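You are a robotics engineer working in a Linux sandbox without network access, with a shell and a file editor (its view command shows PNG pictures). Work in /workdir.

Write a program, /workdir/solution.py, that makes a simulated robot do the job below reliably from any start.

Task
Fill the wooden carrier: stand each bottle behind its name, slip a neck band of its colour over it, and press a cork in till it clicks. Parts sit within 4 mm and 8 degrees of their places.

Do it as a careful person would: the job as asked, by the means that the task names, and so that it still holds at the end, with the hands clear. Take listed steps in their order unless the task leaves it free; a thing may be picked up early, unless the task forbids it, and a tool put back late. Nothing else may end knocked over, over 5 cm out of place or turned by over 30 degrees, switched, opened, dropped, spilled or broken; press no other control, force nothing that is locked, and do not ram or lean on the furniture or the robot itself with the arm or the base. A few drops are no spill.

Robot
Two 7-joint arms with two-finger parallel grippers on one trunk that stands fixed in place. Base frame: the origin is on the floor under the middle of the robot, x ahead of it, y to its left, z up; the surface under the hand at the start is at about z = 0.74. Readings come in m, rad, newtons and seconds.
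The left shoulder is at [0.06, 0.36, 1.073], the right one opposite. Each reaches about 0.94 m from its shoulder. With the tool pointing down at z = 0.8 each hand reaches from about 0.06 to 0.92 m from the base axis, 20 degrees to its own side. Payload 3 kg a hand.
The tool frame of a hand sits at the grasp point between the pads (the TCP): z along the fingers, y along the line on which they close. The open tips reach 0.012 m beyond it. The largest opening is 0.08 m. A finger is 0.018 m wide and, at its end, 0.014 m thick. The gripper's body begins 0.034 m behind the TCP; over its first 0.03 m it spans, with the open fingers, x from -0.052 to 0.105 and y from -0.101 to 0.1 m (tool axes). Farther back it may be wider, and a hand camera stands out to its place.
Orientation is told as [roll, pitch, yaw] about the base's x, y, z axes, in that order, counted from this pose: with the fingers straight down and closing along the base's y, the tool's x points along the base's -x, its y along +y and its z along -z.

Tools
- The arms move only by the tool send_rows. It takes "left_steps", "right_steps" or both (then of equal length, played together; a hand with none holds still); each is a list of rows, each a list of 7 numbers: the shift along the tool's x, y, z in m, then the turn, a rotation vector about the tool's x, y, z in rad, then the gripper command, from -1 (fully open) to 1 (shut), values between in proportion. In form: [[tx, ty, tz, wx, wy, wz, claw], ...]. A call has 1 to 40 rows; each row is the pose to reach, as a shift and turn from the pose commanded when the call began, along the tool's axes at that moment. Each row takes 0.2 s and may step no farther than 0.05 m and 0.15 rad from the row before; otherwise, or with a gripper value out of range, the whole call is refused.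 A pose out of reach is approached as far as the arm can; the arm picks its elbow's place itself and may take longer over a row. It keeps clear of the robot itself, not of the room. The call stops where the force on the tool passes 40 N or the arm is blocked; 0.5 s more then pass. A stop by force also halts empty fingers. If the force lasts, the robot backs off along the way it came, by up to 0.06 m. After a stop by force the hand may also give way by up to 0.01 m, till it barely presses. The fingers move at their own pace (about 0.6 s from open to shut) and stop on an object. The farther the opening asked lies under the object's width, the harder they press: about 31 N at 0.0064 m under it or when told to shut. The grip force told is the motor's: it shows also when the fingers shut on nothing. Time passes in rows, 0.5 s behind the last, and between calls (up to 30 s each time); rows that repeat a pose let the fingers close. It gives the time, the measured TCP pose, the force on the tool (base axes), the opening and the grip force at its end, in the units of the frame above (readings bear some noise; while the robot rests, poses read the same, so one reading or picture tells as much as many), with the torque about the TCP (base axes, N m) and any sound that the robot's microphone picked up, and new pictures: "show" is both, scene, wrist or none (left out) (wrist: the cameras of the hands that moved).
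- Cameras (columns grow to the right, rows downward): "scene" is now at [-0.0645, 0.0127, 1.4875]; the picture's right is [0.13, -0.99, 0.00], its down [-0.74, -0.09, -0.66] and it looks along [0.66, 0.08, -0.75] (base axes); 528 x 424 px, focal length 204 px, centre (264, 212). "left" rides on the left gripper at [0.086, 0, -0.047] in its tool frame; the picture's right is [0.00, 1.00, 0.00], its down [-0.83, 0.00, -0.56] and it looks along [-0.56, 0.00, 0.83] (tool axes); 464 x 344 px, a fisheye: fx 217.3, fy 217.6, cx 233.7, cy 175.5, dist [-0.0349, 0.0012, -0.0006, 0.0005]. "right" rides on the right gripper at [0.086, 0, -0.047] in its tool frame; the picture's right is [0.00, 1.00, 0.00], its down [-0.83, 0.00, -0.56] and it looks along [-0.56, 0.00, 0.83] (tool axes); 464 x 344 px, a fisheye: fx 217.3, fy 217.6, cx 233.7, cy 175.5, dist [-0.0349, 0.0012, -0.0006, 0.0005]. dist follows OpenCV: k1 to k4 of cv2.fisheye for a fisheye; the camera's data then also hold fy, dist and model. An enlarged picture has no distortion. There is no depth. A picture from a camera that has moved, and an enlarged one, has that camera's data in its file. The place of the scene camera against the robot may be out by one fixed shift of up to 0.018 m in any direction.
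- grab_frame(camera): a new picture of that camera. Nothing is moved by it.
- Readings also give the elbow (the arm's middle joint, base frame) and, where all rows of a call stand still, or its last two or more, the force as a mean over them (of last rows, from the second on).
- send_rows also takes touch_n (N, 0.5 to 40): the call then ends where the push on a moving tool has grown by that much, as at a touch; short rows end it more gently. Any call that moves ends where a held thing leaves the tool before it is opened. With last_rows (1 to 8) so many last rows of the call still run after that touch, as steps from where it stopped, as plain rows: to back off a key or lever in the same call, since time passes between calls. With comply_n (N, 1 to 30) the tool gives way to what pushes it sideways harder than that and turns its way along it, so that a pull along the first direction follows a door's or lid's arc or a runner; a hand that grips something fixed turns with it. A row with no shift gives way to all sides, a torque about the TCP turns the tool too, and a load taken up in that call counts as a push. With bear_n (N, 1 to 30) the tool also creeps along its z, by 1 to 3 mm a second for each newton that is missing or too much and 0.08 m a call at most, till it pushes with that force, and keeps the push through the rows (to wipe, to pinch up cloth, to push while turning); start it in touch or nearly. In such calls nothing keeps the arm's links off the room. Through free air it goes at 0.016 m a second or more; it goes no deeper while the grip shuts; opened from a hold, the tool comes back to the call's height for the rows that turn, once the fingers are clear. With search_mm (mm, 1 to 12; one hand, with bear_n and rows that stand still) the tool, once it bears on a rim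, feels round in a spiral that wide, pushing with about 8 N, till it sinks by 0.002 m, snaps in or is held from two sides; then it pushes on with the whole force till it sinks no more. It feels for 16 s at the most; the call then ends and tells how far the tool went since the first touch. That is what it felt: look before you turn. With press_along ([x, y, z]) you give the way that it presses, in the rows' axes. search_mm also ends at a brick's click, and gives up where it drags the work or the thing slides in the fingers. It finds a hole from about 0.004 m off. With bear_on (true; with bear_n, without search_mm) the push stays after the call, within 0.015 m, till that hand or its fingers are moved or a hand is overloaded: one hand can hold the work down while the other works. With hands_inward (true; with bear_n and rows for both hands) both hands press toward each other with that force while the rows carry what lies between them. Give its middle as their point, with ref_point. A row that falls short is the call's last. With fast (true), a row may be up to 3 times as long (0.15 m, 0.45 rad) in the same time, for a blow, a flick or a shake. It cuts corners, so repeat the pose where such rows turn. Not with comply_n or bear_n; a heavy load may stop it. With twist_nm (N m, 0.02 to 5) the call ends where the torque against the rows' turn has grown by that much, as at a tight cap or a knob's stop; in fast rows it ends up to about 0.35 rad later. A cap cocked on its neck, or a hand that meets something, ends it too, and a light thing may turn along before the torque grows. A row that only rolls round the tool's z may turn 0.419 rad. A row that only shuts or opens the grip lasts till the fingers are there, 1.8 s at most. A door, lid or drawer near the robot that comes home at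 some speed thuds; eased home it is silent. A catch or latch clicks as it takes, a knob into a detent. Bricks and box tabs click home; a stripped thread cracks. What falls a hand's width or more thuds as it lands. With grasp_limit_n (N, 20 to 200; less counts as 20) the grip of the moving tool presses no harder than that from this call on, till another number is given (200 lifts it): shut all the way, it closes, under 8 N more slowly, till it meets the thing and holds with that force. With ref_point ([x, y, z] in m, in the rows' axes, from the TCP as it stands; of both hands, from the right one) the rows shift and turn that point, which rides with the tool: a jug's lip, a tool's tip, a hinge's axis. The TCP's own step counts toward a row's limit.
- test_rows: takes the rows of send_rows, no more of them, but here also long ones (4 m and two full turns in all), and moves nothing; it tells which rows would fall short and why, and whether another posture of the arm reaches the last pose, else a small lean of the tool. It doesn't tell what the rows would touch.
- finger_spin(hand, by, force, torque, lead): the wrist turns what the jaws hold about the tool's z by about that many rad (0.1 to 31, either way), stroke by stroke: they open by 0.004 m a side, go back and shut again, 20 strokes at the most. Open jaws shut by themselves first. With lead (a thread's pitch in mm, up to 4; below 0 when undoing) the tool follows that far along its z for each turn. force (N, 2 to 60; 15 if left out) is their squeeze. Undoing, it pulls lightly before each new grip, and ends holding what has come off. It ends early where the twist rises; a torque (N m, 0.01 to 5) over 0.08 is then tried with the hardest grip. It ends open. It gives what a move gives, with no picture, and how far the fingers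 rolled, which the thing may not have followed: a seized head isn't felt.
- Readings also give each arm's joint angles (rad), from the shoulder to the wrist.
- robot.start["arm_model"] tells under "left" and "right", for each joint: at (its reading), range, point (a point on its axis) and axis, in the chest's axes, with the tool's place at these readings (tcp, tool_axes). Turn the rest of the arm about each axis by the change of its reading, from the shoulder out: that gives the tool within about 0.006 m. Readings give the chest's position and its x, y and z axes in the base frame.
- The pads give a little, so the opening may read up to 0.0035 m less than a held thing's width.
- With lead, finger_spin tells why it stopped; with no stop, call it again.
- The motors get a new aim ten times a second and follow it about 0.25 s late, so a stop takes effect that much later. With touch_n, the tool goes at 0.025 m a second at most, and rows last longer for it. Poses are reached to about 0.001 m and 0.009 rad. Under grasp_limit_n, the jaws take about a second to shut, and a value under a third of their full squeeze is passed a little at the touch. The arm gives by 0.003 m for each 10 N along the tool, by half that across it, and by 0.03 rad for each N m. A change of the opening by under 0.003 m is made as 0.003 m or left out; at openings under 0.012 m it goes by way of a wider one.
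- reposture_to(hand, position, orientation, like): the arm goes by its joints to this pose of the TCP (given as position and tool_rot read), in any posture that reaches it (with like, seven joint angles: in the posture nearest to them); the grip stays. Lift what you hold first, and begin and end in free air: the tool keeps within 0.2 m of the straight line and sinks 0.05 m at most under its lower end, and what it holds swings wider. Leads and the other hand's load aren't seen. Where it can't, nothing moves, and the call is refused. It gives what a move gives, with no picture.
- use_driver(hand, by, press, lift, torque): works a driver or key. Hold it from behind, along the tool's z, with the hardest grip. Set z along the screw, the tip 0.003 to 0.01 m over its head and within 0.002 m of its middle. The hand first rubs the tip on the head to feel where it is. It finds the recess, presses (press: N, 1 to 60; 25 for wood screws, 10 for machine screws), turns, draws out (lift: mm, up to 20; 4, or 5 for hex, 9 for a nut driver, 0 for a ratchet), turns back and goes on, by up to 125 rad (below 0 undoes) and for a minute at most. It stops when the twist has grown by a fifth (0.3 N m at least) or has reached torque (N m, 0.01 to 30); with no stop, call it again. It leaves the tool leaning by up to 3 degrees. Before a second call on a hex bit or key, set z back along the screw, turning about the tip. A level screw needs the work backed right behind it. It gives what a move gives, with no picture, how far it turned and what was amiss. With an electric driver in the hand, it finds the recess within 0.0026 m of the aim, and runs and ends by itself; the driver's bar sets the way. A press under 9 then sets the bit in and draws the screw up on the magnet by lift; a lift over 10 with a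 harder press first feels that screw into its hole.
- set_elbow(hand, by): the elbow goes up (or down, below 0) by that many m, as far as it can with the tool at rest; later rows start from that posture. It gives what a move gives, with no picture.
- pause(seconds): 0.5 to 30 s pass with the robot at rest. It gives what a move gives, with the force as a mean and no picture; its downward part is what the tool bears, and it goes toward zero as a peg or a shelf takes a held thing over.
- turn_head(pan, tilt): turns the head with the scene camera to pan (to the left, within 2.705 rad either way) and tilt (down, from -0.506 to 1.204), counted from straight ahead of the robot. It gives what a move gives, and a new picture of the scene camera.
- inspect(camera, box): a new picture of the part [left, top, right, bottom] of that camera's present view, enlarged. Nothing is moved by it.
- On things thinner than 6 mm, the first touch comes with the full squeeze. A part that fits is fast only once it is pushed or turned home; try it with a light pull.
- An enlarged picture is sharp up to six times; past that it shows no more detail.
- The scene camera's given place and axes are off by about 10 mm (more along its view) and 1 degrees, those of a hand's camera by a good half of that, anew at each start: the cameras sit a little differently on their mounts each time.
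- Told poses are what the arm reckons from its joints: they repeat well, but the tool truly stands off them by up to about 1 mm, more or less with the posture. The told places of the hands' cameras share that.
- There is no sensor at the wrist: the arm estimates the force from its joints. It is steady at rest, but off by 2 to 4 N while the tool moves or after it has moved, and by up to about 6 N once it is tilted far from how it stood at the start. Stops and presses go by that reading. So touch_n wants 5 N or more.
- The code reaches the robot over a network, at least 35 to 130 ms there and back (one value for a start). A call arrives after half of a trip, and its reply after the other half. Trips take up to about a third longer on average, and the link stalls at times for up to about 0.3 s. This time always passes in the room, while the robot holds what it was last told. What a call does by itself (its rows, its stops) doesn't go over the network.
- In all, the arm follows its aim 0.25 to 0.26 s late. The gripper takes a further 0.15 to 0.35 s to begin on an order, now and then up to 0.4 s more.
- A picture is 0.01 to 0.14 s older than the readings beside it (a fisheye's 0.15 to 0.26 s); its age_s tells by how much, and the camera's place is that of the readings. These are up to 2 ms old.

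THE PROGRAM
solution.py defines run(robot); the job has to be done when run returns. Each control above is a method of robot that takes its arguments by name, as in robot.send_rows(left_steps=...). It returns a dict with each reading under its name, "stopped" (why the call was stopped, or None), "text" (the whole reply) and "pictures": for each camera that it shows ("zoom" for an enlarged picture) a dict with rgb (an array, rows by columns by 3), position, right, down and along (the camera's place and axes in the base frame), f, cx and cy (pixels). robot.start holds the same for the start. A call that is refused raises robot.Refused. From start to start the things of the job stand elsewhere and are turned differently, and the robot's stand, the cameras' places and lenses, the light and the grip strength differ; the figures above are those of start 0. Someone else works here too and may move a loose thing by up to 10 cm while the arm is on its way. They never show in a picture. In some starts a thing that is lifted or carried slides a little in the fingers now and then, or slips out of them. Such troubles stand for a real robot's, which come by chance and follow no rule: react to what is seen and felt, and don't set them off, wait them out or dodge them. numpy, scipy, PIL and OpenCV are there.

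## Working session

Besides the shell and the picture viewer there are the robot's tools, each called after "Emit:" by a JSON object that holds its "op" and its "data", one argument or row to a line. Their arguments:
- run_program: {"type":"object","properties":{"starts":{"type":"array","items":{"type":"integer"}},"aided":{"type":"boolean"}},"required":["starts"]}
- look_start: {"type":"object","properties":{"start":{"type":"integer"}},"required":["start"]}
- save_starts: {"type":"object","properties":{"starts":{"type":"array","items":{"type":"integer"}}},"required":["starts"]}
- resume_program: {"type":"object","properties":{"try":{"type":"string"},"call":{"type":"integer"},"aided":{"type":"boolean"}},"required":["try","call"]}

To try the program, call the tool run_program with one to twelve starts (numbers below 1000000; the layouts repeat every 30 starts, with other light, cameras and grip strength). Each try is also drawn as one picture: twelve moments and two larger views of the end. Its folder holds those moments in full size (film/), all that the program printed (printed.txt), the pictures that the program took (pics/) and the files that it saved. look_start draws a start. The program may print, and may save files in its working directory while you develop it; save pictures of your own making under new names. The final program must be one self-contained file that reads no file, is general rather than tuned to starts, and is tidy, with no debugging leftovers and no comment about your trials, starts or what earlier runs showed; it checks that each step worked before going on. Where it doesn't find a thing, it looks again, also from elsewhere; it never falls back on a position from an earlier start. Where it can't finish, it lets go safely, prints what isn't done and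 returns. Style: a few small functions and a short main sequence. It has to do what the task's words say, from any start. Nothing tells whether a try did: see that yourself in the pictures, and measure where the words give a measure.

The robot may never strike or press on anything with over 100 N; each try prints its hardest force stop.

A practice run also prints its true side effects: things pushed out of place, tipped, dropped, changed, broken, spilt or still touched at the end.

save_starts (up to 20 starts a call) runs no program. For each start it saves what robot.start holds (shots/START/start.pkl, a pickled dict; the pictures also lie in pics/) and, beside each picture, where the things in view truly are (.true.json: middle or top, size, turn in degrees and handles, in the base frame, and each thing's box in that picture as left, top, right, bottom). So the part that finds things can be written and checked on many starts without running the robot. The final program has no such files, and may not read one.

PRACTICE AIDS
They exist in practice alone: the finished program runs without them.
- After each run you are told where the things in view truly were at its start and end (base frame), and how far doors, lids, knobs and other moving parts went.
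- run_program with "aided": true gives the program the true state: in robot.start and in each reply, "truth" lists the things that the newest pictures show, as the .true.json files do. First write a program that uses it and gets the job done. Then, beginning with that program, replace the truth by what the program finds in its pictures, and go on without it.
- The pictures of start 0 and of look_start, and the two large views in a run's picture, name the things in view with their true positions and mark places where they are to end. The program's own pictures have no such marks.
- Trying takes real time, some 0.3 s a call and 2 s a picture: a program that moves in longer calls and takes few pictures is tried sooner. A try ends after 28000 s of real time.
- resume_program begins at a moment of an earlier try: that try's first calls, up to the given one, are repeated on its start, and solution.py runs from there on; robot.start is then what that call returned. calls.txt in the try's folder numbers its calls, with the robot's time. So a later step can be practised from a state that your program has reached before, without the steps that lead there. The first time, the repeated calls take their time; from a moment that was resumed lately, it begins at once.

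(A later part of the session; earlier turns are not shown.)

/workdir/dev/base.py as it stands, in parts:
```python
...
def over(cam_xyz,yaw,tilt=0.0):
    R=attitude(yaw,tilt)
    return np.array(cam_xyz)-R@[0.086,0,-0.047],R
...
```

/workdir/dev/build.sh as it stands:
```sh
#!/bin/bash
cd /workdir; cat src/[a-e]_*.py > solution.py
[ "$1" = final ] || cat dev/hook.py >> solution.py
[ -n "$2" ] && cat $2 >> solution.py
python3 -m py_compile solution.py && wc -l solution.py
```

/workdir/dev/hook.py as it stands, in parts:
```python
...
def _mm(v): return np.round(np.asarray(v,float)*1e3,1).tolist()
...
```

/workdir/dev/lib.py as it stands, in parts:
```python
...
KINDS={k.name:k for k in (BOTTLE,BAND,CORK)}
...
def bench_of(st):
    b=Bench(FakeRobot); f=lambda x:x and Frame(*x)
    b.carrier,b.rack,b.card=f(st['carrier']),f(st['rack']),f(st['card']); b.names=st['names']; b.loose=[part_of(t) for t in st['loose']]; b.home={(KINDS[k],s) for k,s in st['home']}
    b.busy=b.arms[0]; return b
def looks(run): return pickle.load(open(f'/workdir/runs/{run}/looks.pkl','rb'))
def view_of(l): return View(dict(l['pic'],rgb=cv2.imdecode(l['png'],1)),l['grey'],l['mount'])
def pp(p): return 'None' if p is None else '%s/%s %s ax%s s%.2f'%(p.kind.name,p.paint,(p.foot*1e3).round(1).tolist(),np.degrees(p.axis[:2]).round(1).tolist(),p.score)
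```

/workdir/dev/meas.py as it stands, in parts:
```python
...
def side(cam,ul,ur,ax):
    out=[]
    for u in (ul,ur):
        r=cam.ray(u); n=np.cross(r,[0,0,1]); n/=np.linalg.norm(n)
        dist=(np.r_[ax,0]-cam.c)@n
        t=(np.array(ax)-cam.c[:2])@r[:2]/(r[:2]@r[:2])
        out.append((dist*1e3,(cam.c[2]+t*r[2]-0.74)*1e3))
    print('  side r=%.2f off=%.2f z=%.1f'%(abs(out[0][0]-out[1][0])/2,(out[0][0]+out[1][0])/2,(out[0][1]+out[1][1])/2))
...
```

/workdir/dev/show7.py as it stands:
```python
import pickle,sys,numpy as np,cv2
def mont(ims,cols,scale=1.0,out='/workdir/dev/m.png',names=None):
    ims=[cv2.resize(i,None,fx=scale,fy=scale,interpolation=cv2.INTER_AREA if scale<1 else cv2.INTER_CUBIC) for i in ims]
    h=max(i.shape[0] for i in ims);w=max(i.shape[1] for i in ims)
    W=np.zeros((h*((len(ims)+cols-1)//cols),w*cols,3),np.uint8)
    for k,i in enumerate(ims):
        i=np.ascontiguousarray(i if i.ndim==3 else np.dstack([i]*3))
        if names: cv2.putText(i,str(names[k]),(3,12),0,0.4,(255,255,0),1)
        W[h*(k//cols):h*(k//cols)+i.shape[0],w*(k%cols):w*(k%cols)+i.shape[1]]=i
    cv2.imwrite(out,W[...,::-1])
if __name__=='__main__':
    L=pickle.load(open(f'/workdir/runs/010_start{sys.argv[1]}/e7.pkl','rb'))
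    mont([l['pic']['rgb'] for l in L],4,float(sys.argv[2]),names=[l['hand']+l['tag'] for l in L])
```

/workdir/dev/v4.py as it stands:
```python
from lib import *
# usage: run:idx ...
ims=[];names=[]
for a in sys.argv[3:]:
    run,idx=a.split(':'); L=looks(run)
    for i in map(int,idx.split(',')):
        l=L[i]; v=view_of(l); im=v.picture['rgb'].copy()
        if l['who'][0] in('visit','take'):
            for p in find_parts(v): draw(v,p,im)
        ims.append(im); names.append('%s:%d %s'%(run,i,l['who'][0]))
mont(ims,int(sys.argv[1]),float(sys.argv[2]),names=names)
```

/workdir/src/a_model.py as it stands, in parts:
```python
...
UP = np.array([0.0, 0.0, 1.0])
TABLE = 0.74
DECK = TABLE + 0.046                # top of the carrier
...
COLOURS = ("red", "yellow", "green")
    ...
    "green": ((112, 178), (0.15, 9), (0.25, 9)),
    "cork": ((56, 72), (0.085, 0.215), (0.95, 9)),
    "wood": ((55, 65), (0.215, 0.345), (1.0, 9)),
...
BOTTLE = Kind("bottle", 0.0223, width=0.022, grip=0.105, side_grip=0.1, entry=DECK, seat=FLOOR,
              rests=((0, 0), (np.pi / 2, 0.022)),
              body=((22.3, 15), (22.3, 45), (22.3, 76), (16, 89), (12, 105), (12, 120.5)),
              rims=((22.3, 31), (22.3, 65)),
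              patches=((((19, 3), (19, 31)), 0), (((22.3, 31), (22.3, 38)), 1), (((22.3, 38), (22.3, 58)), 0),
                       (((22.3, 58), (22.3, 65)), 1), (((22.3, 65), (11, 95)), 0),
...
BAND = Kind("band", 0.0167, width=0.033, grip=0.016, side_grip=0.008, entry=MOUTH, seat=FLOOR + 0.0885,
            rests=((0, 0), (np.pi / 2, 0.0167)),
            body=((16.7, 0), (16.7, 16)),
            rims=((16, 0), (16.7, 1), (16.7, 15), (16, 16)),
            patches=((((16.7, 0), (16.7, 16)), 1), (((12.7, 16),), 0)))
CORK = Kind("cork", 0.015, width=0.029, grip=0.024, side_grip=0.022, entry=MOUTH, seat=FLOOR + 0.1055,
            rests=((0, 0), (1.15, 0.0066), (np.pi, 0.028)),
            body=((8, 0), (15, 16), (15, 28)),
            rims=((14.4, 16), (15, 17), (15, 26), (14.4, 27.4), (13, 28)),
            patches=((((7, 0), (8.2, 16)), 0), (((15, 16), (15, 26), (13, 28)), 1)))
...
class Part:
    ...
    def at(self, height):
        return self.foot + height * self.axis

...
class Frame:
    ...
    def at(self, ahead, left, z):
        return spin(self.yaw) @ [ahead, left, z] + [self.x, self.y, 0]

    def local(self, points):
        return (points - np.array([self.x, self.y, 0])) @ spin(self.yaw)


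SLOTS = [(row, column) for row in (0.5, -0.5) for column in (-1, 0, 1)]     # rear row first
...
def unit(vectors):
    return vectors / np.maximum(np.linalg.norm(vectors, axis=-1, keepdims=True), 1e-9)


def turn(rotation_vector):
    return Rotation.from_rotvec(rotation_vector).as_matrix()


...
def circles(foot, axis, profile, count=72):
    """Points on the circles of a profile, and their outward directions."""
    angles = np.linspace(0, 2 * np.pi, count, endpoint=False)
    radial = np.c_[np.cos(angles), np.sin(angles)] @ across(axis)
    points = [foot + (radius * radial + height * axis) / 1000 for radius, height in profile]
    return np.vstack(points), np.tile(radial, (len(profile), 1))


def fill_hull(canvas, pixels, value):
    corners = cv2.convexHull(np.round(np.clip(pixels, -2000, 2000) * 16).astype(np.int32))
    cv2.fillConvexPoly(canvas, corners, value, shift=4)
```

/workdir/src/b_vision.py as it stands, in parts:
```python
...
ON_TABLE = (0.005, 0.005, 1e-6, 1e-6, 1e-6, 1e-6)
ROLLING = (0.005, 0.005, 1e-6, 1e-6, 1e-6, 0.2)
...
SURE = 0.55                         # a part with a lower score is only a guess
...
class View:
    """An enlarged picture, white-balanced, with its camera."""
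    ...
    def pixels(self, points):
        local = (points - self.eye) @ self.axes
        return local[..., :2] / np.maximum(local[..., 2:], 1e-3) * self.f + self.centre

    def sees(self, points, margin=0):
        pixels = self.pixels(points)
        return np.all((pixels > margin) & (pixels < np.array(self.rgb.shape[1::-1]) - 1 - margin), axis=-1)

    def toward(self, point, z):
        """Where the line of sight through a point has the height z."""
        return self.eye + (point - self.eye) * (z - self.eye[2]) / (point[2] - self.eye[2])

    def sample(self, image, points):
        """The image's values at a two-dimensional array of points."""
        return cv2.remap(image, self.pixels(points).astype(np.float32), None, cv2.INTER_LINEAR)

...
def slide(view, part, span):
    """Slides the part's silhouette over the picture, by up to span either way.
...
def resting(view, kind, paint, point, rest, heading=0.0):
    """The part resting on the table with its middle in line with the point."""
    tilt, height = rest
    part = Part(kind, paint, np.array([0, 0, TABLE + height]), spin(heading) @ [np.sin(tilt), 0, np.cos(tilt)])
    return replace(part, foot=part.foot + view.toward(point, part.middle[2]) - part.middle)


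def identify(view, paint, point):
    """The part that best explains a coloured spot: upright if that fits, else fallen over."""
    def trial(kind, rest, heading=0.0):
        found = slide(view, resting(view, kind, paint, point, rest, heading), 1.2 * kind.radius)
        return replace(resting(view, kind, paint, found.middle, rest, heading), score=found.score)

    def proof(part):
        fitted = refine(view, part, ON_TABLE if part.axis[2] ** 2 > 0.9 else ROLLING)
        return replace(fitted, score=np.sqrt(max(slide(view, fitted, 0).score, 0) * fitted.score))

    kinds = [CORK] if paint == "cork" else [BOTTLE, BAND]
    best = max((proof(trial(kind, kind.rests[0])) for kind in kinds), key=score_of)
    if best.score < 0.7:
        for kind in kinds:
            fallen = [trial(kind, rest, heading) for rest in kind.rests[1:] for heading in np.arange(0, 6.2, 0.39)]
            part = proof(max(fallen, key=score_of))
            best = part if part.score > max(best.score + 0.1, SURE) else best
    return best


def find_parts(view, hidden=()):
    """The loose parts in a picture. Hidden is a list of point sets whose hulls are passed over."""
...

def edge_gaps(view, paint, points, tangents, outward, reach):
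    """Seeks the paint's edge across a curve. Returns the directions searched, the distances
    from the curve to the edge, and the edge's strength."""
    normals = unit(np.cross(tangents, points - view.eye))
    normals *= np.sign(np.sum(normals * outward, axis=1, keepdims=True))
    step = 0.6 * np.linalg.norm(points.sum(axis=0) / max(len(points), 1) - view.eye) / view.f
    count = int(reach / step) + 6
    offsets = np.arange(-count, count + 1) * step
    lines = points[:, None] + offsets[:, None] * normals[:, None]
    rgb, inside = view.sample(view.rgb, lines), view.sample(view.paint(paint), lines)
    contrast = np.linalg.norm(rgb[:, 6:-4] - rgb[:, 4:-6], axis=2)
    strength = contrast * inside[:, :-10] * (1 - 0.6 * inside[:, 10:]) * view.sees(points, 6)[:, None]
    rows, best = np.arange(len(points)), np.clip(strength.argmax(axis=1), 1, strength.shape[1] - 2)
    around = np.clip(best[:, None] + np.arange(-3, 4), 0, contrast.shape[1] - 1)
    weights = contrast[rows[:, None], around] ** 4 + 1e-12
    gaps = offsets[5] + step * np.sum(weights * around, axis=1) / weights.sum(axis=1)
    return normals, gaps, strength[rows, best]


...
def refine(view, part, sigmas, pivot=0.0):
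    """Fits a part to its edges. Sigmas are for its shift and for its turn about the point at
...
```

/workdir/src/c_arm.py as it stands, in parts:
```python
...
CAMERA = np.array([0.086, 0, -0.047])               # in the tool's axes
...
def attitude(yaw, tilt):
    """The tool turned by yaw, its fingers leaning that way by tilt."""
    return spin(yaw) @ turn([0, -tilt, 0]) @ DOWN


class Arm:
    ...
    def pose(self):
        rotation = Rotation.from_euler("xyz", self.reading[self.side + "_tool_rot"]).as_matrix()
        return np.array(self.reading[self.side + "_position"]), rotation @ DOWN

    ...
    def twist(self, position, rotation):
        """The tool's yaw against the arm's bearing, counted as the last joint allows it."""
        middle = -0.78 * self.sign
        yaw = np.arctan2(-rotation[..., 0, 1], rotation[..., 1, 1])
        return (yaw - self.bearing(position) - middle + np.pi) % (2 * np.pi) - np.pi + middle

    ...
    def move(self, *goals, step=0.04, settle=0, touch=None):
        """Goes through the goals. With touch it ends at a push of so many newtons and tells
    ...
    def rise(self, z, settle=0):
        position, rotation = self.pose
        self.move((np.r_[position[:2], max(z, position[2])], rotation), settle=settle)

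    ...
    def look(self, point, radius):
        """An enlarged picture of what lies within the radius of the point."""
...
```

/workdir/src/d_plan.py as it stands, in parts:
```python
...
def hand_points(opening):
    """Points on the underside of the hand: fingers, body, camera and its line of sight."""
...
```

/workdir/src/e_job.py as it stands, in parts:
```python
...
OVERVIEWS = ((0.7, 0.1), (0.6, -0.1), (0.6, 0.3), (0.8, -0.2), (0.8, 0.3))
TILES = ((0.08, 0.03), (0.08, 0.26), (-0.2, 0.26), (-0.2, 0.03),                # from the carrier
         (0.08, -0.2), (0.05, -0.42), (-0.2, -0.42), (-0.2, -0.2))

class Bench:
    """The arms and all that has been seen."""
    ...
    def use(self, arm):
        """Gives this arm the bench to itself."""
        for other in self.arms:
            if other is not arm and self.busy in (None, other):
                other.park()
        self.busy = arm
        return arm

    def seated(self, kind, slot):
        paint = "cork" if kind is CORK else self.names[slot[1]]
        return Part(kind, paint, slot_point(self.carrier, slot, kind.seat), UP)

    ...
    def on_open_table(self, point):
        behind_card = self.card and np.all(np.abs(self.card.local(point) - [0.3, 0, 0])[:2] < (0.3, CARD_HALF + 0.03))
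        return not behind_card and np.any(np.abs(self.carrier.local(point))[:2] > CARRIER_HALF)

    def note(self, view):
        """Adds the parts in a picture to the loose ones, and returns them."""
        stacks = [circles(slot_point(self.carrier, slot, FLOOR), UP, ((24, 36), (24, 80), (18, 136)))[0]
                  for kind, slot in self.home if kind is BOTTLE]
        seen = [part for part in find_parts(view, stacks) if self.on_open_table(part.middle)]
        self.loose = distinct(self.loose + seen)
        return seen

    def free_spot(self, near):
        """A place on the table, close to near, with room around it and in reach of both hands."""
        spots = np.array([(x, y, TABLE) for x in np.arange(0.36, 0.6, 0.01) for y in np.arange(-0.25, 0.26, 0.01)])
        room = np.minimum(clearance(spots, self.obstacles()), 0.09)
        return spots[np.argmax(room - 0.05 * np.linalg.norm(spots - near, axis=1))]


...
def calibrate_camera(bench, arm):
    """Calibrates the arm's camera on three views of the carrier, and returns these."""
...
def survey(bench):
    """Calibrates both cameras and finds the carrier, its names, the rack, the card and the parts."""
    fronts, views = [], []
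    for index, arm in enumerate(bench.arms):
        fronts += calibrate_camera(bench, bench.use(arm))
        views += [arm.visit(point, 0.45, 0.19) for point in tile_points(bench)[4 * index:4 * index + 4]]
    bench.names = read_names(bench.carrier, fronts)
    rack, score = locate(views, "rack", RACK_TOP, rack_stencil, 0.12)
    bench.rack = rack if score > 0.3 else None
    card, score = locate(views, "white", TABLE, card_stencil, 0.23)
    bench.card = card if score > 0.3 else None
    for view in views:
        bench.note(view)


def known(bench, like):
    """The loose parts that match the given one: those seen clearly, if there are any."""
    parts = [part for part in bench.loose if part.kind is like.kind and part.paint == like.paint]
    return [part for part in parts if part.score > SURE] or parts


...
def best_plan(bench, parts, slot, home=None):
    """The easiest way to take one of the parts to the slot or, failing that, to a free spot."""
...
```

View /workdir/dev/m.png

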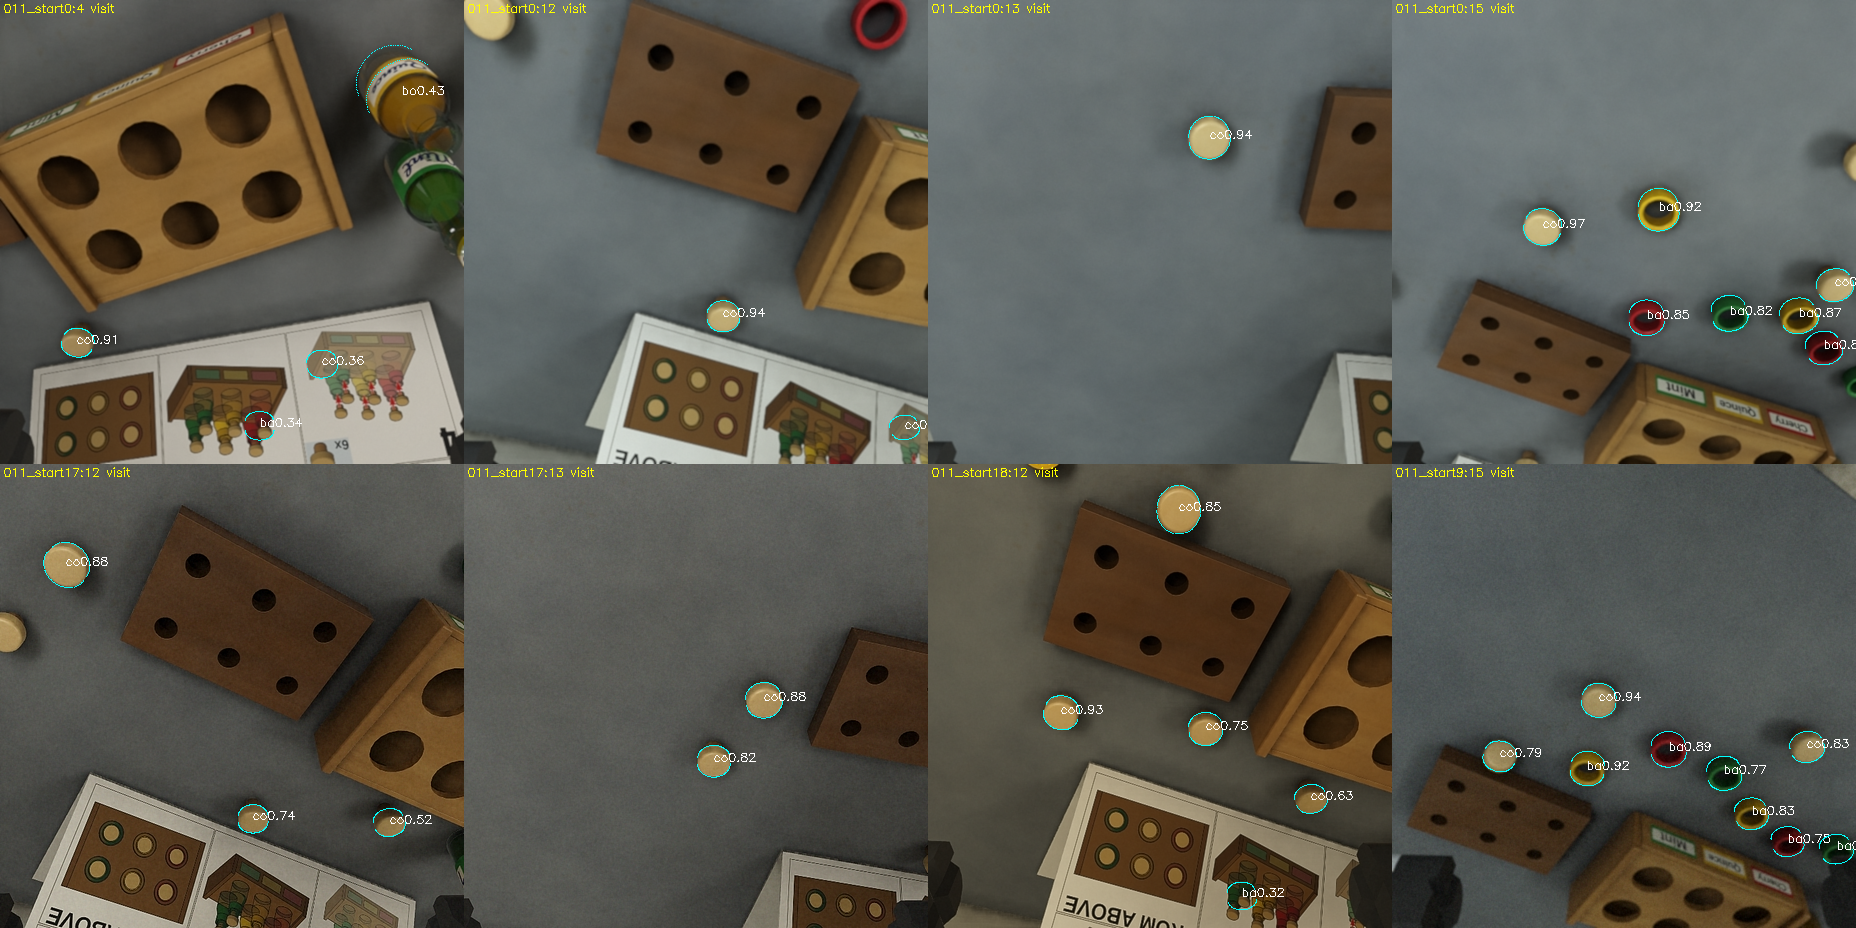

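```bash
cat > /workdir/dev/v5.py <<'E'
from lib import *
def hsv(p):
    s=p.sum(-1); u=(p[...,0]-p[...,1])/s; v=((p[...,0]+p[...,1])/2-p[...,2])/s
    return np.stack([np.degrees(np.arctan2(v,u)),np.hypot(u,v),p.max(-1)],-1)
top=[];side=[];plug=[];wood=[]
for f in sorted(glob.glob('/workdir/runs/011_start*')):
    L=looks(f.split('/')[-1]); b=bench_of(pickle.load(open(f+'/survey.pkl','rb')))
    for l in L[4:8]+L[12:]:
        v=view_of(l)
        for p in b.loose:
            if p.kind is CORK and v.sees(p.middle,30) and p.axis[2]>.9:
                q=refine(v,p,ON_TABLE)
                if q.score<.5: continue
                d=unit((v.eye-q.foot)*[1,1,0]); ang=np.degrees(np.arccos(unit(v.eye-q.foot)[2]))
                c=hsv(v.sample(v.rgb,np.array([[q.at(.028),q.at(.021)+.015*d,q.at(.003)+.007*d]]))[0])
                top.append(c[0])
                if ang>25: side.append(c[1])
                if ang>42: plug.append(c[2])
for n,x in (('top',top),('side',side),('plug',plug)): print(n,len(x),np.percentile(x,[0,5,25,50,75,95,100],axis=0).T.round(2).tolist())
L=pickle.load(open(f'/workdir/runs/010_start11/e7.pkl','rb')); G,M,c,r,k,T=pickle.load(open(f'/workdir/dev/cal11.pkl','rb'))
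for l in L[11:14]:
    v=View(l['pic'],G['right'],M['right'])
    for p in find_parts(v):
        if p.axis[2]<.9: print(pp(p),hsv(v.sample(v.rgb,np.array([[p.at(z) for z in (0,.004,.008,.012,.022)]]))[0]).round(2).tolist())
b=bench_of(pickle.load(open('/workdir/runs/011_start0/survey.pkl','rb'))); print([pp(p) for p in b.loose if p.kind is CORK])
E
cd /workdir/dev; python3 v5.py; python3 v4.py 4 0.7 011_start0:5,6,7,14
```

```text
top 137 [[61.76, 63.94, 65.13, 66.33, 67.19, 69.67, 73.52], [0.12, 0.14, 0.15, 0.16, 0.17, 0.18, 0.19], [1.21, 1.45, 1.67, 1.87, 2.01, 2.21, 2.62]]
side 129 [[59.62, 61.31, 63.19, 64.5, 65.63, 67.01, 68.66], [0.15, 0.16, 0.18, 0.19, 0.2, 0.22, 0.23], [0.48, 0.78, 1.08, 1.26, 1.42, 1.61, 1.79]]
plug 59 [[51.33, 52.29, 53.99, 54.72, 55.46, 56.89, 60.72], [0.17, 0.18, 0.19, 0.2, 0.22, 0.23, 0.3], [0.29, 0.33, 0.48, 0.55, 0.66, 0.78, 0.89]]
cork/cork [738.7, -180.0, 746.6] ax[-4.2, -52.1] s0.96 [[56.029998779296875, 0.23000000417232513, 1.159999966621399], [59.5099983215332, 0.2199999988079071, 1.3600000143051147], [55.779998779296875, 0.25999999046325684, 0.9700000286102295], [63.25, 0.1599999964237213, 1.7400000095367432], [65.43000030517578, 0.12999999523162842, 2.1700000762939453]]
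cork/cork [738.1, -180.3, 746.6] ax[-2.5, -52.2] s0.90 [[56.75, 0.2199999988079071, 1.309999942779541], [59.86000061035156, 0.23000000417232513, 1.3600000143051147], [64.98999786376953, 0.1599999964237213, 1.9800000190734863], [65.13999938964844, 0.15000000596046448, 2.0399999618530273], [66.18000030517578, 0.17000000178813934, 1.940000057220459]]
cork/cork [736.8, -181.2, 746.6] ax[-2.8, -52.2] s0.81 [[55.34000015258789, 0.23999999463558197, 0.8100000023841858], [57.310001373291016, 0.25, 0.8299999833106995], [61.5, 0.20000000298023224, 1.1799999475479126], [64.08000183105469, 0.18000000715255737, 1.5299999713897705], [64.94999694824219, 0.17000000178813934, 1.6699999570846558]]
['cork/cork [543.8, -185.3, 740.0] ax[0.0, 0.0] s0.97', 'cork/cork [875.9, -67.3, 740.0] ax[0.0, 0.0] s0.94', 'cork/cork [475.4, 70.1, 740.0] ax[-0.0, -0.0] s0.94', 'cork/cork [676.3, -300.5, 740.0] ax[0.0, 0.0] s0.94', 'cork/cork [461.6, 142.4, 740.0] ax[0.0, -0.0] s0.90']
```

View /workdir/dev/m.png

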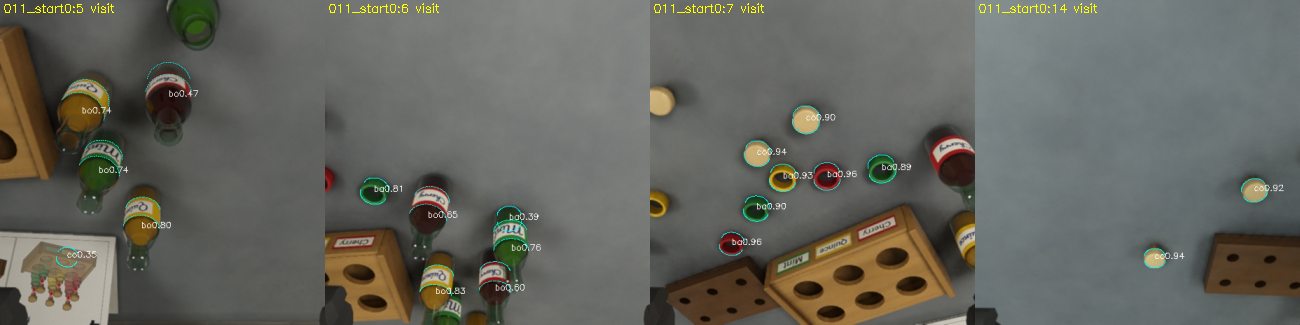

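```bash
cd /workdir/src; python3 - <<'E'
s=open('a_model.py').read()
s=s.replace('''"cork": ((56, 72), (0.085, 0.215), (0.95, 9)),''','''"cork": ((57, 75), (0.085, 0.235), (0.75, 9)),
    "plug": ((53, 62), (0.19, 0.34), (0.6, 9)),''')
open('a_model.py','w').write(s)
s=open('b_vision.py').read()
old=s[s.index("def identify"):s.index("def edge_gaps")]
new='''def proven(view, part):
    """The part fitted to its edges, scored by these and by its silhouette."""
    starts = [part]
    if part.kind is BOTTLE and part.axis[2] > 0.9:          # its two rims look much alike
        away = unit((part.foot - view.eye) * [1, 1, 0])
        starts += [replace(part, foot=part.foot + shift * away) for shift in (-0.008, 0.008, 0.016)]
    fits = [refine(view, start, ON_TABLE if abs(part.axis[2]) > 0.9 else ROLLING) for start in starts]
    fits = [replace(fit, score=np.sqrt(max(slide(view, fit, 0).score, 0) * fit.score)) for fit in fits]
    return max(fits, key=score_of)


def identify(view, paint, point):
    """The part that best explains a coloured spot: upright, unless a fallen one fits better."""
    def trial(kind, rest, heading=0.0):
        found = slide(view, resting(view, kind, paint, point, rest, heading), 1.2 * kind.radius)
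        return replace(resting(view, kind, paint, found.middle, rest, heading), score=found.score)

    def plausible(part):
        return part.kind is not CORK or view.sample(view.paint("plug"), part.at(0.002)[None, None]).item() > 0.4

    kinds = [CORK] if paint == "cork" else [BOTTLE, BAND]
    best = max((proven(view, trial(kind, kind.rests[0])) for kind in kinds), key=score_of)
    for kind in kinds if best.score < 0.85 else ():
        fallen = [trial(kind, rest, heading) for rest in kind.rests[1:]
                  for heading in np.arange(0, 2 * np.pi, np.pi / 8 if rest[0] < 3 else 7)]
        for part in sorted(filter(plausible, fallen), key=score_of)[-2:]:
            part = proven(view, part)
            best = part if part.score > max(best.score + 0.05, 0.62) and plausible(part) else best
    return best


def find_parts(view, hidden=(), allowed=lambda point: True):
    """The parts resting on the table. The hulls of the hidden point sets are passed over."""
    parts, depth = [], abs((view.eye[2] - TABLE) / view.axes[2, 2])
    for paint in COLOURS + ("cork",):
        spots = view.paint(paint).copy()
        for points in hidden:
            fill_hull(spots, view.pixels(points), 0)
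        spots = cv2.GaussianBlur(spots, (0, 0), 0.011 * view.f / depth)
        for row, column in np.argwhere((spots >= cv2.dilate(spots, np.ones((15, 15)))) & (spots > 0.2))[:30]:
            point = view.toward(view.eye + view.axes @ np.r_[((column, row) - view.centre) / view.f, 1], DECK)
            if allowed(point):
                parts.append(identify(view, paint, point))
    return [part for part in parts if part.score > 0.4 and allowed(part.middle)
            and view.sees(circles(part.foot, part.axis, part.kind.rims)[0]).all()]


'''
s=s.replace(old,new)
open('b_vision.py','w').write(s)
s=open('e_job.py').read()
s=s.replace("seen = [part for part in find_parts(view, stacks) if self.on_open_table(part.middle)]","seen = find_parts(view, stacks, self.on_open_table)")
s=s.replace("0.45, 0.19","0.45, 0.215")
s=s.replace("((0.08, 0.03), (0.08, 0.26), (-0.2, 0.26), (-0.2, 0.03),","((0.08, 0.02), (0.08, 0.24), (-0.2, 0.24), (-0.2, 0.02),")
s=s.replace("(0.08, -0.2), (0.05, -0.42), (-0.2, -0.42), (-0.2, -0.2))","(0.08, -0.18), (0.05, -0.4), (-0.2, -0.4), (-0.2, -0.18))")
open('e_job.py','w').write(s)
E
cat > /workdir/dev/p1.py <<'E'
from lib import *
S={}
def ser(b): return dict(carrier=astuple(b.carrier),rack=astuple(b.rack),card=astuple(b.card),names=b.names,home=[],loose=[(p.kind.name,p.paint,p.foot,p.axis,p.score) for p in b.loose])
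t0=time.time()
for f in glob.glob('/workdir/runs/011_start*'):
    b=bench_of(pickle.load(open(f+'/survey.pkl','rb'))); b.loose=[]; L=looks(f.split('/')[-1])
    for l in L[4:8]+L[12:]: b.note(view_of(l))
    S[int(re.findall(r'start(\d+)',f)[0])]=ser(b)
print(time.time()-t0)
for s in (1,2,5,7,8,11,13,14):
    L=pickle.load(open(f'/workdir/runs/010_start{s}/e7.pkl','rb'))
    G,M,c,r,k,T=pickle.load(open(f'/workdir/dev/cal{s}.pkl','rb'))
    b=bench_of(dict(carrier=c,rack=r,card=k,names={-1:'green',0:'yellow',1:'red'},loose=[],home=[]))
    for l in L:
        if l['tag']=='tile': b.note(View(l['pic'],G[l['hand']],M[l['hand']]))
    S[s]=ser(b)
pickle.dump(S,open('/workdir/dev/layouts.pkl','wb'))
for s in sorted(S):
    b=bench_of(S[s])
    print(s,[int(sum(p.kind is k and p.score>SURE for p in b.loose)) for k in KINDS.values()],'min',[float(round(min(p.score for p in b.loose if p.kind is k and p.score>SURE),2)) for k in KINDS.values()],'odd',[pp(p) for p in b.loose if p.score<=SURE or p.axis[2]<.9])
E
cat > /workdir/dev/p2.py <<'E'
from lib import *
S=pickle.load(open('/workdir/dev/layouts.pkl','rb'))
def d(p): return 'X' if p.arm is None else '%s%d/%d:%.1f%s'%(p.arm.side[0],np.degrees(p.arm.twist(*p.pose)),round(np.degrees(np.arcsin(-p.pose[1][2,0]))),p.cost,'' if p.direct else 'R')
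full=set(product((BOTTLE,BAND,CORK),SLOTS))
for s in map(int,sys.argv[1:]):
    b=bench_of(S[s]); t0=time.time(); out=[]
    for c in [p for p in b.loose if p.kind is CORK]:
        a,f=best_plan(b,[c],None),best_plan(b,[c],None,full)
        if f.cost>7.5:
            out.append('[%s card%.0f now %s full %s]'%((b.carrier.local(c.foot)[:2]*1e3).round(),-b.card.local(c.foot)[0]*1e3,d(a),d(f)))
        if f.cost>a.cost+1.5: b.loose.remove(c); b.loose.append(replace(c,foot=b.free_spot(c.foot),axis=UP))
    print(s,*out); out=[]
    for kind,slot in product((BOTTLE,BAND,CORK),SLOTS):
        K=known(b,b.seated(kind,slot))
        if not K: out.append('none'); continue
        p=best_plan(b,K,slot); out.append(d(p))
        if p.arm:
            b.busy=p.arm; b.loose.remove(p.part)
            if not p.direct: q=best_plan(b,[replace(p.part,foot=b.free_spot(p.part.foot),axis=UP)],slot); out[-1]+='>'+d(q)
        b.home.add((kind,slot))
    print('   ',*[o for o in out if 'R' in o or 'X' in o or o=='none' or float(o.split(':')[1])>2.5],round(time.time()-t0))
E
cd /workdir/dev; python3 p1.py; (python3 p2.py 0 1 2 3 4 5 6 7 8 9 > /tmp/a &  python3 p2.py 10 11 12 13 14 15 16 17 18 19 > /tmp/b; wait); cat /tmp/a /tmp/b
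```

```text
45.9978768825531
0 [6, 6, 5] min [0.68, 0.89, 0.9] odd []
1 [6, 6, 6] min [0.67, 0.9, 0.82] odd []
2 [6, 6, 6] min [0.63, 0.88, 0.83] odd []
3 [6, 6, 6] min [0.72, 0.85, 0.86] odd ['band/green [510.3, 61.3, 756.7] ax[43.4, -37.5] s0.89']
4 [6, 6, 6] min [0.76, 0.84, 0.76] odd []
5 [6, 6, 6] min [0.58, 0.9, 0.8] odd []
6 [6, 6, 6] min [0.72, 0.87, 0.85] odd ['band/green [580.6, -68.0, 756.7] ax[-47.1, -32.7] s0.87']
7 [6, 6, 6] min [0.68, 0.89, 0.82] odd []
8 [6, 6, 6] min [0.67, 0.89, 0.81] odd []
9 [6, 6, 6] min [0.67, 0.91, 0.71] odd ['cork/cork [589.2, -187.2, 746.6] ax[-52.0, -5.3] s0.96']
10 [6, 6, 6] min [0.72, 0.78, 0.82] odd []
11 [6, 6, 6] min [0.7, 0.83, 0.8] odd ['cork/cork [738.9, -180.2, 746.6] ax[-4.3, -52.1] s0.96']
12 [6, 6, 6] min [0.72, 0.81, 0.84] odd []
13 [6, 6, 6] min [0.63, 0.89, 0.85] odd []
14 [6, 6, 6] min [0.67, 0.87, 0.82] odd []
15 [6, 6, 6] min [0.72, 0.89, 0.87] odd []
16 [6, 6, 6] min [0.78, 0.9, 0.83] odd ['band/green [590.4, -57.8, 756.7] ax[-51.4, -25.2] s0.90']
17 [6, 6, 6] min [0.71, 0.79, 0.82] odd ['cork/cork [725.1, -199.5, 746.6] ax[50.9, 11.8] s0.84']
18 [6, 6, 6] min [0.71, 0.85, 0.77] odd []
19 [6, 6, 6] min [0.73, 0.82, 0.83] odd []
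0 [[ 130. -172.] card46 now X full X]
    X X 3
1
    4
2
    3
3 [[135.  20.] card95 now l-30/-6:5.9R full X] [[  93. -167.] card113 now r-64/-6:7.2R full r108/6:7.6R]
    X 3
4 [[ -79. -183.] card289 now l42/12:6.7R full l-137/-12:7.6R] [[137.  59.] card64 now X full X] [[147. -19.] card57 now l-163/-18:8.0R full l-163/-18:8.0R] [[133. -85.] card74 now X full X]
    l-137/-12:2.7 l-163/-18:3.2 l-183/-6:4.2 X 4
5 [[ 138. -183.] card-1 now r161/-24:10.0R full r161/-24:10.0R]
    r161/-24:4.8 5
6 [[ 135. -166.] card63 now r133/-24:8.3R full r133/-24:8.3R] [[ 128. -106.] card75 now X full X]
    X r-9/12:2.7 X 4
7 [[ 139. -301.] card91 now r22/24:7.5R full r22/24:7.5R] [[ 135. -194.] card99 now r142/-33:11.6R full r142/-33:11.6R] [[123. -29.] card118 now X full X]
    r142/-33:10.8R>r0/0:0.0 X 4
8 [[147.   5.] card92 now X full X] [[ 146. -134.] card80 now X full X]
    l63/18:2.8 l20/6:2.6 X X 4
9 [[ -67. -273.] card329 now r-12/18:8.6R full r-12/18:8.6R] [[115. -45.] card136 now l-125/0:7.2R full l-155/0:8.3R]
    l-155/0:3.9 l53/18:8.4R>l-1/0:0.1 4
10 [[141. -90.] card86 now l-162/-12:9.1R full l-162/-12:9.1R]
    l-162/-12:4.2 4
11 [[  -0. -331.] card190 now r72/18:8.9R full r72/18:8.9R] [[137. -68.] card74 now X full X] [[ 108. -185.] card94 now X full X]
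    r72/18:8.8R>r2/0:0.0 X X 3
12 [[ 149. -112.] card54 now l-160/-24:7.6R full l-160/-24:7.6R] [[127.  53.] card81 now l-5/-6:5.8R full l-170/0:7.8R]
    3
13 [[ 147. -120.] card60 now X full X]
    X 5
14 [[ 227. -256.] card15 now r173/-42:9.6R full r173/-42:9.6R]
    r173/-42:9.6R>r0/18:1.0 4
15 [[ 199. -223.] card-49 now r20/24:7.7R full r20/24:7.7R]
    3
16 [[ 194. -224.] card48 now r179/-33:9.2R full r179/-33:9.2R]
    l4/12:3.4 X l29/12:4.0 l-162/-18:3.5 r179/-33:9.7R>r1/6:0.4 5
17 [[  86. -398.] card143 now r179/18:9.5R full r179/18:9.5R] [[125.   3.] card111 now l-24/-6:5.9R full X]
    l15/6:2.8 r179/18:9.5R>r0/18:1.0 4
18 [[131. -22.] card66 now l44/0:6.1R full l-150/-6:8.7R] [[  89. -157.] card101 now r-46/-12:7.6R full r-46/-12:7.6R]
    4
19 [[142. -87.] card58 now r159/-18:10.6R full r159/-18:10.6R]
    r159/-18:5.3 4
```

```bash
cat > /workdir/dev/e8.py <<'E'
def _run(robot):
    bench=Bench(robot); L,R=bench.arms
    calibrate_camera(bench,bench.use(L))
    P=np.array([0.5,-0.1,1.05]); rec=[]
    rot=attitude(-np.pi/2,np.radians(56))
    L.move((np.array([0.5,0.3,1.15]),attitude(0,0)))
    L.move((P+[0,0.33,0.034]-rot@CAMERA,rot),settle=3)
    R.opening=0.045
    for yaw in (0,np.pi/4,np.pi/2,np.pi):
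        R.move((P,attitude(yaw,0)),settle=3)
        v=L.look(P+[0,0,0.04],0.135); rec.append((R.pose,))
    R.move((P,attitude(np.pi/2,np.radians(75))),settle=3)
    v=L.look(P+[0,-0.03,0.0],0.135); rec.append((R.pose,))
    _pk.dump(rec,open('rec.pkl','wb'))
    R.move((P+[0,-0.2,0],attitude(0,0)))
    L.move((np.array([0.4,0.45,1.1]),attitude(0,0)))
    S=np.array([0.52,-0.40,0])
    def probe(rot,name):
        pts=hand_points(0.045)@rot.T; z=TABLE-pts[:,2].min()
        R.move((S+[0,0,0.95],R.pose[1]),(S+[0,0,0.95],rot),(S+[0,0,z+0.012],rot),settle=1)
        hit=R.move((S+[0,0,z-0.03],rot),step=0.004,touch=7)
        p,Q=R.pose; print(name,hit,'TCP over table',_mm(p[2]-TABLE),'model',_mm(z-TABLE),'dir',np.round(Q.T@-UP,3),R.reading['right_ft_force'],R.reading['right_wrist_torque'])
    probe(attitude(0,0),'down')
    for t in (25,35,50): probe(attitude(0,np.radians(t)),'cam%d'%t)
    for t in (35,45,55,65): probe(attitude(np.pi*0.9,np.radians(-t)),'back%d'%t)
    for t in (25,35): probe(attitude(np.pi/2,0)@turn([np.radians(t),0,0]),'side%d'%t)
    R.rise(0.95)
E
cd /workdir; dev/build.sh dev dev/e8.py
```

```text
1134 solution.py
```

Emit:
{"op": "run_program", "data": {
  "starts": [10]
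}}

```text
start 10: the program crashed; ended at 78 s after 31 calls; force stops 0; side effects: none; picture: runs/012_start10/film.png
truly, at the start (base frame, m): wooden carrier middle [0.69, 0.192, 0.767], turned -87.0 degrees; cherry cordial bottle middle [0.704, 0.477, 0.8], turned -68.0 degrees; neck band middle [0.585, -0.019, 0.748], turned -106.0 degrees; cherry cordial bottle middle [0.621, 0.372, 0.8], turned -123.0 degrees; neck band middle [0.555, 0.26, 0.748], turned -90.0 degrees; quince cordial bottle middle [0.845, 0.369, 0.8], turned -87.0 degrees; neck band middle [0.568, 0.175, 0.748], turned -81.0 degrees; quince cordial bottle middle [0.71, 0.356, 0.8], turned -95.0 degrees; neck band middle [0.522, -0.05, 0.748], turned 173.0 degrees; mint cordial bottle middle [0.524, 0.405, 0.8], turned -70.0 degrees; neck band middle [0.534, 0.33, 0.748], turned -150.0 degrees; mint cordial bottle middle [0.783, 0.39, 0.8], turned -89.0 degrees; neck band middle [0.555, 0.068, 0.748], turned -89.0 degrees; cork stopper middle [0.456, 0.323, 0.754], turned -12.0 degrees; cork stopper middle [0.832, 0.24, 0.754], turned -137.0 degrees; cork stopper middle [0.721, -0.18, 0.754], turned -144.0 degrees
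truly, at the end (base frame, m): wooden carrier middle [0.69, 0.192, 0.767], turned -87.0 degrees; cherry cordial bottle middle [0.704, 0.477, 0.8], turned -68.0 degrees; neck band middle [0.585, -0.019, 0.748], turned -106.0 degrees; cherry cordial bottle middle [0.621, 0.372, 0.8], turned -123.0 degrees; neck band middle [0.555, 0.26, 0.748], turned -90.0 degrees; quince cordial bottle middle [0.845, 0.369, 0.8], turned -87.0 degrees; neck band middle [0.568, 0.175, 0.748], turned -81.0 degrees; quince cordial bottle middle [0.71, 0.356, 0.8], turned -95.0 degrees; neck band middle [0.522, -0.05, 0.748], turned 173.0 degrees; mint cordial bottle middle [0.524, 0.405, 0.8], turned -70.0 degrees; neck band middle [0.534, 0.33, 0.748], turned -150.0 degrees; mint cordial bottle middle [0.783, 0.39, 0.8], turned -89.0 degrees; neck band middle [0.555, 0.068, 0.748], turned -89.0 degrees; cork stopper middle [0.456, 0.323, 0.754], turned -12.0 degrees; cork stopper middle [0.832, 0.24, 0.754], turned -137.0 degrees; cork stopper middle [0.721, -0.18, 0.754], turned -144.0 degrees
down True TCP over table 12.1 model 12.0 dir [0. 0. 1.] [1.8, 2.2, -0.6] [-0.2, 0.0, 0.17]
cam25 True TCP over table 14.6 model 15.3 dir [0.422 0.002 0.906] [1.3, -0.5, 2.1] [0.19, -0.12, 0.07]
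cam35 True TCP over table 14.8 model 32.4 dir [ 0.572 -0.002  0.82 ] [0.3, 0.0, 1.3] [0.16, -0.12, 0.19]
Traceback (most recent call last):
  File "solution.py", line 1103, in run
    try: _run(robot)
         ~~~~^^^^^^^
  File "solution.py", line 1131, in _run
    for t in (25,35,50): probe(attitude(0,np.radians(t)),'cam%d'%t)
                         ~~~~~^^^^^^^^^^^^^^^^^^^^^^^^^^^^^^^^^^^^^
  File "solution.py", line 1128, in probe
    hit=R.move((S+[0,0,z-0.03],rot),step=0.004,touch=7)
  File "solution.py", line 512, in move
    raise Setback(f"the {self.side} arm was stopped on its way")
<run_path>.Setback: the right arm was stopped on its way
```

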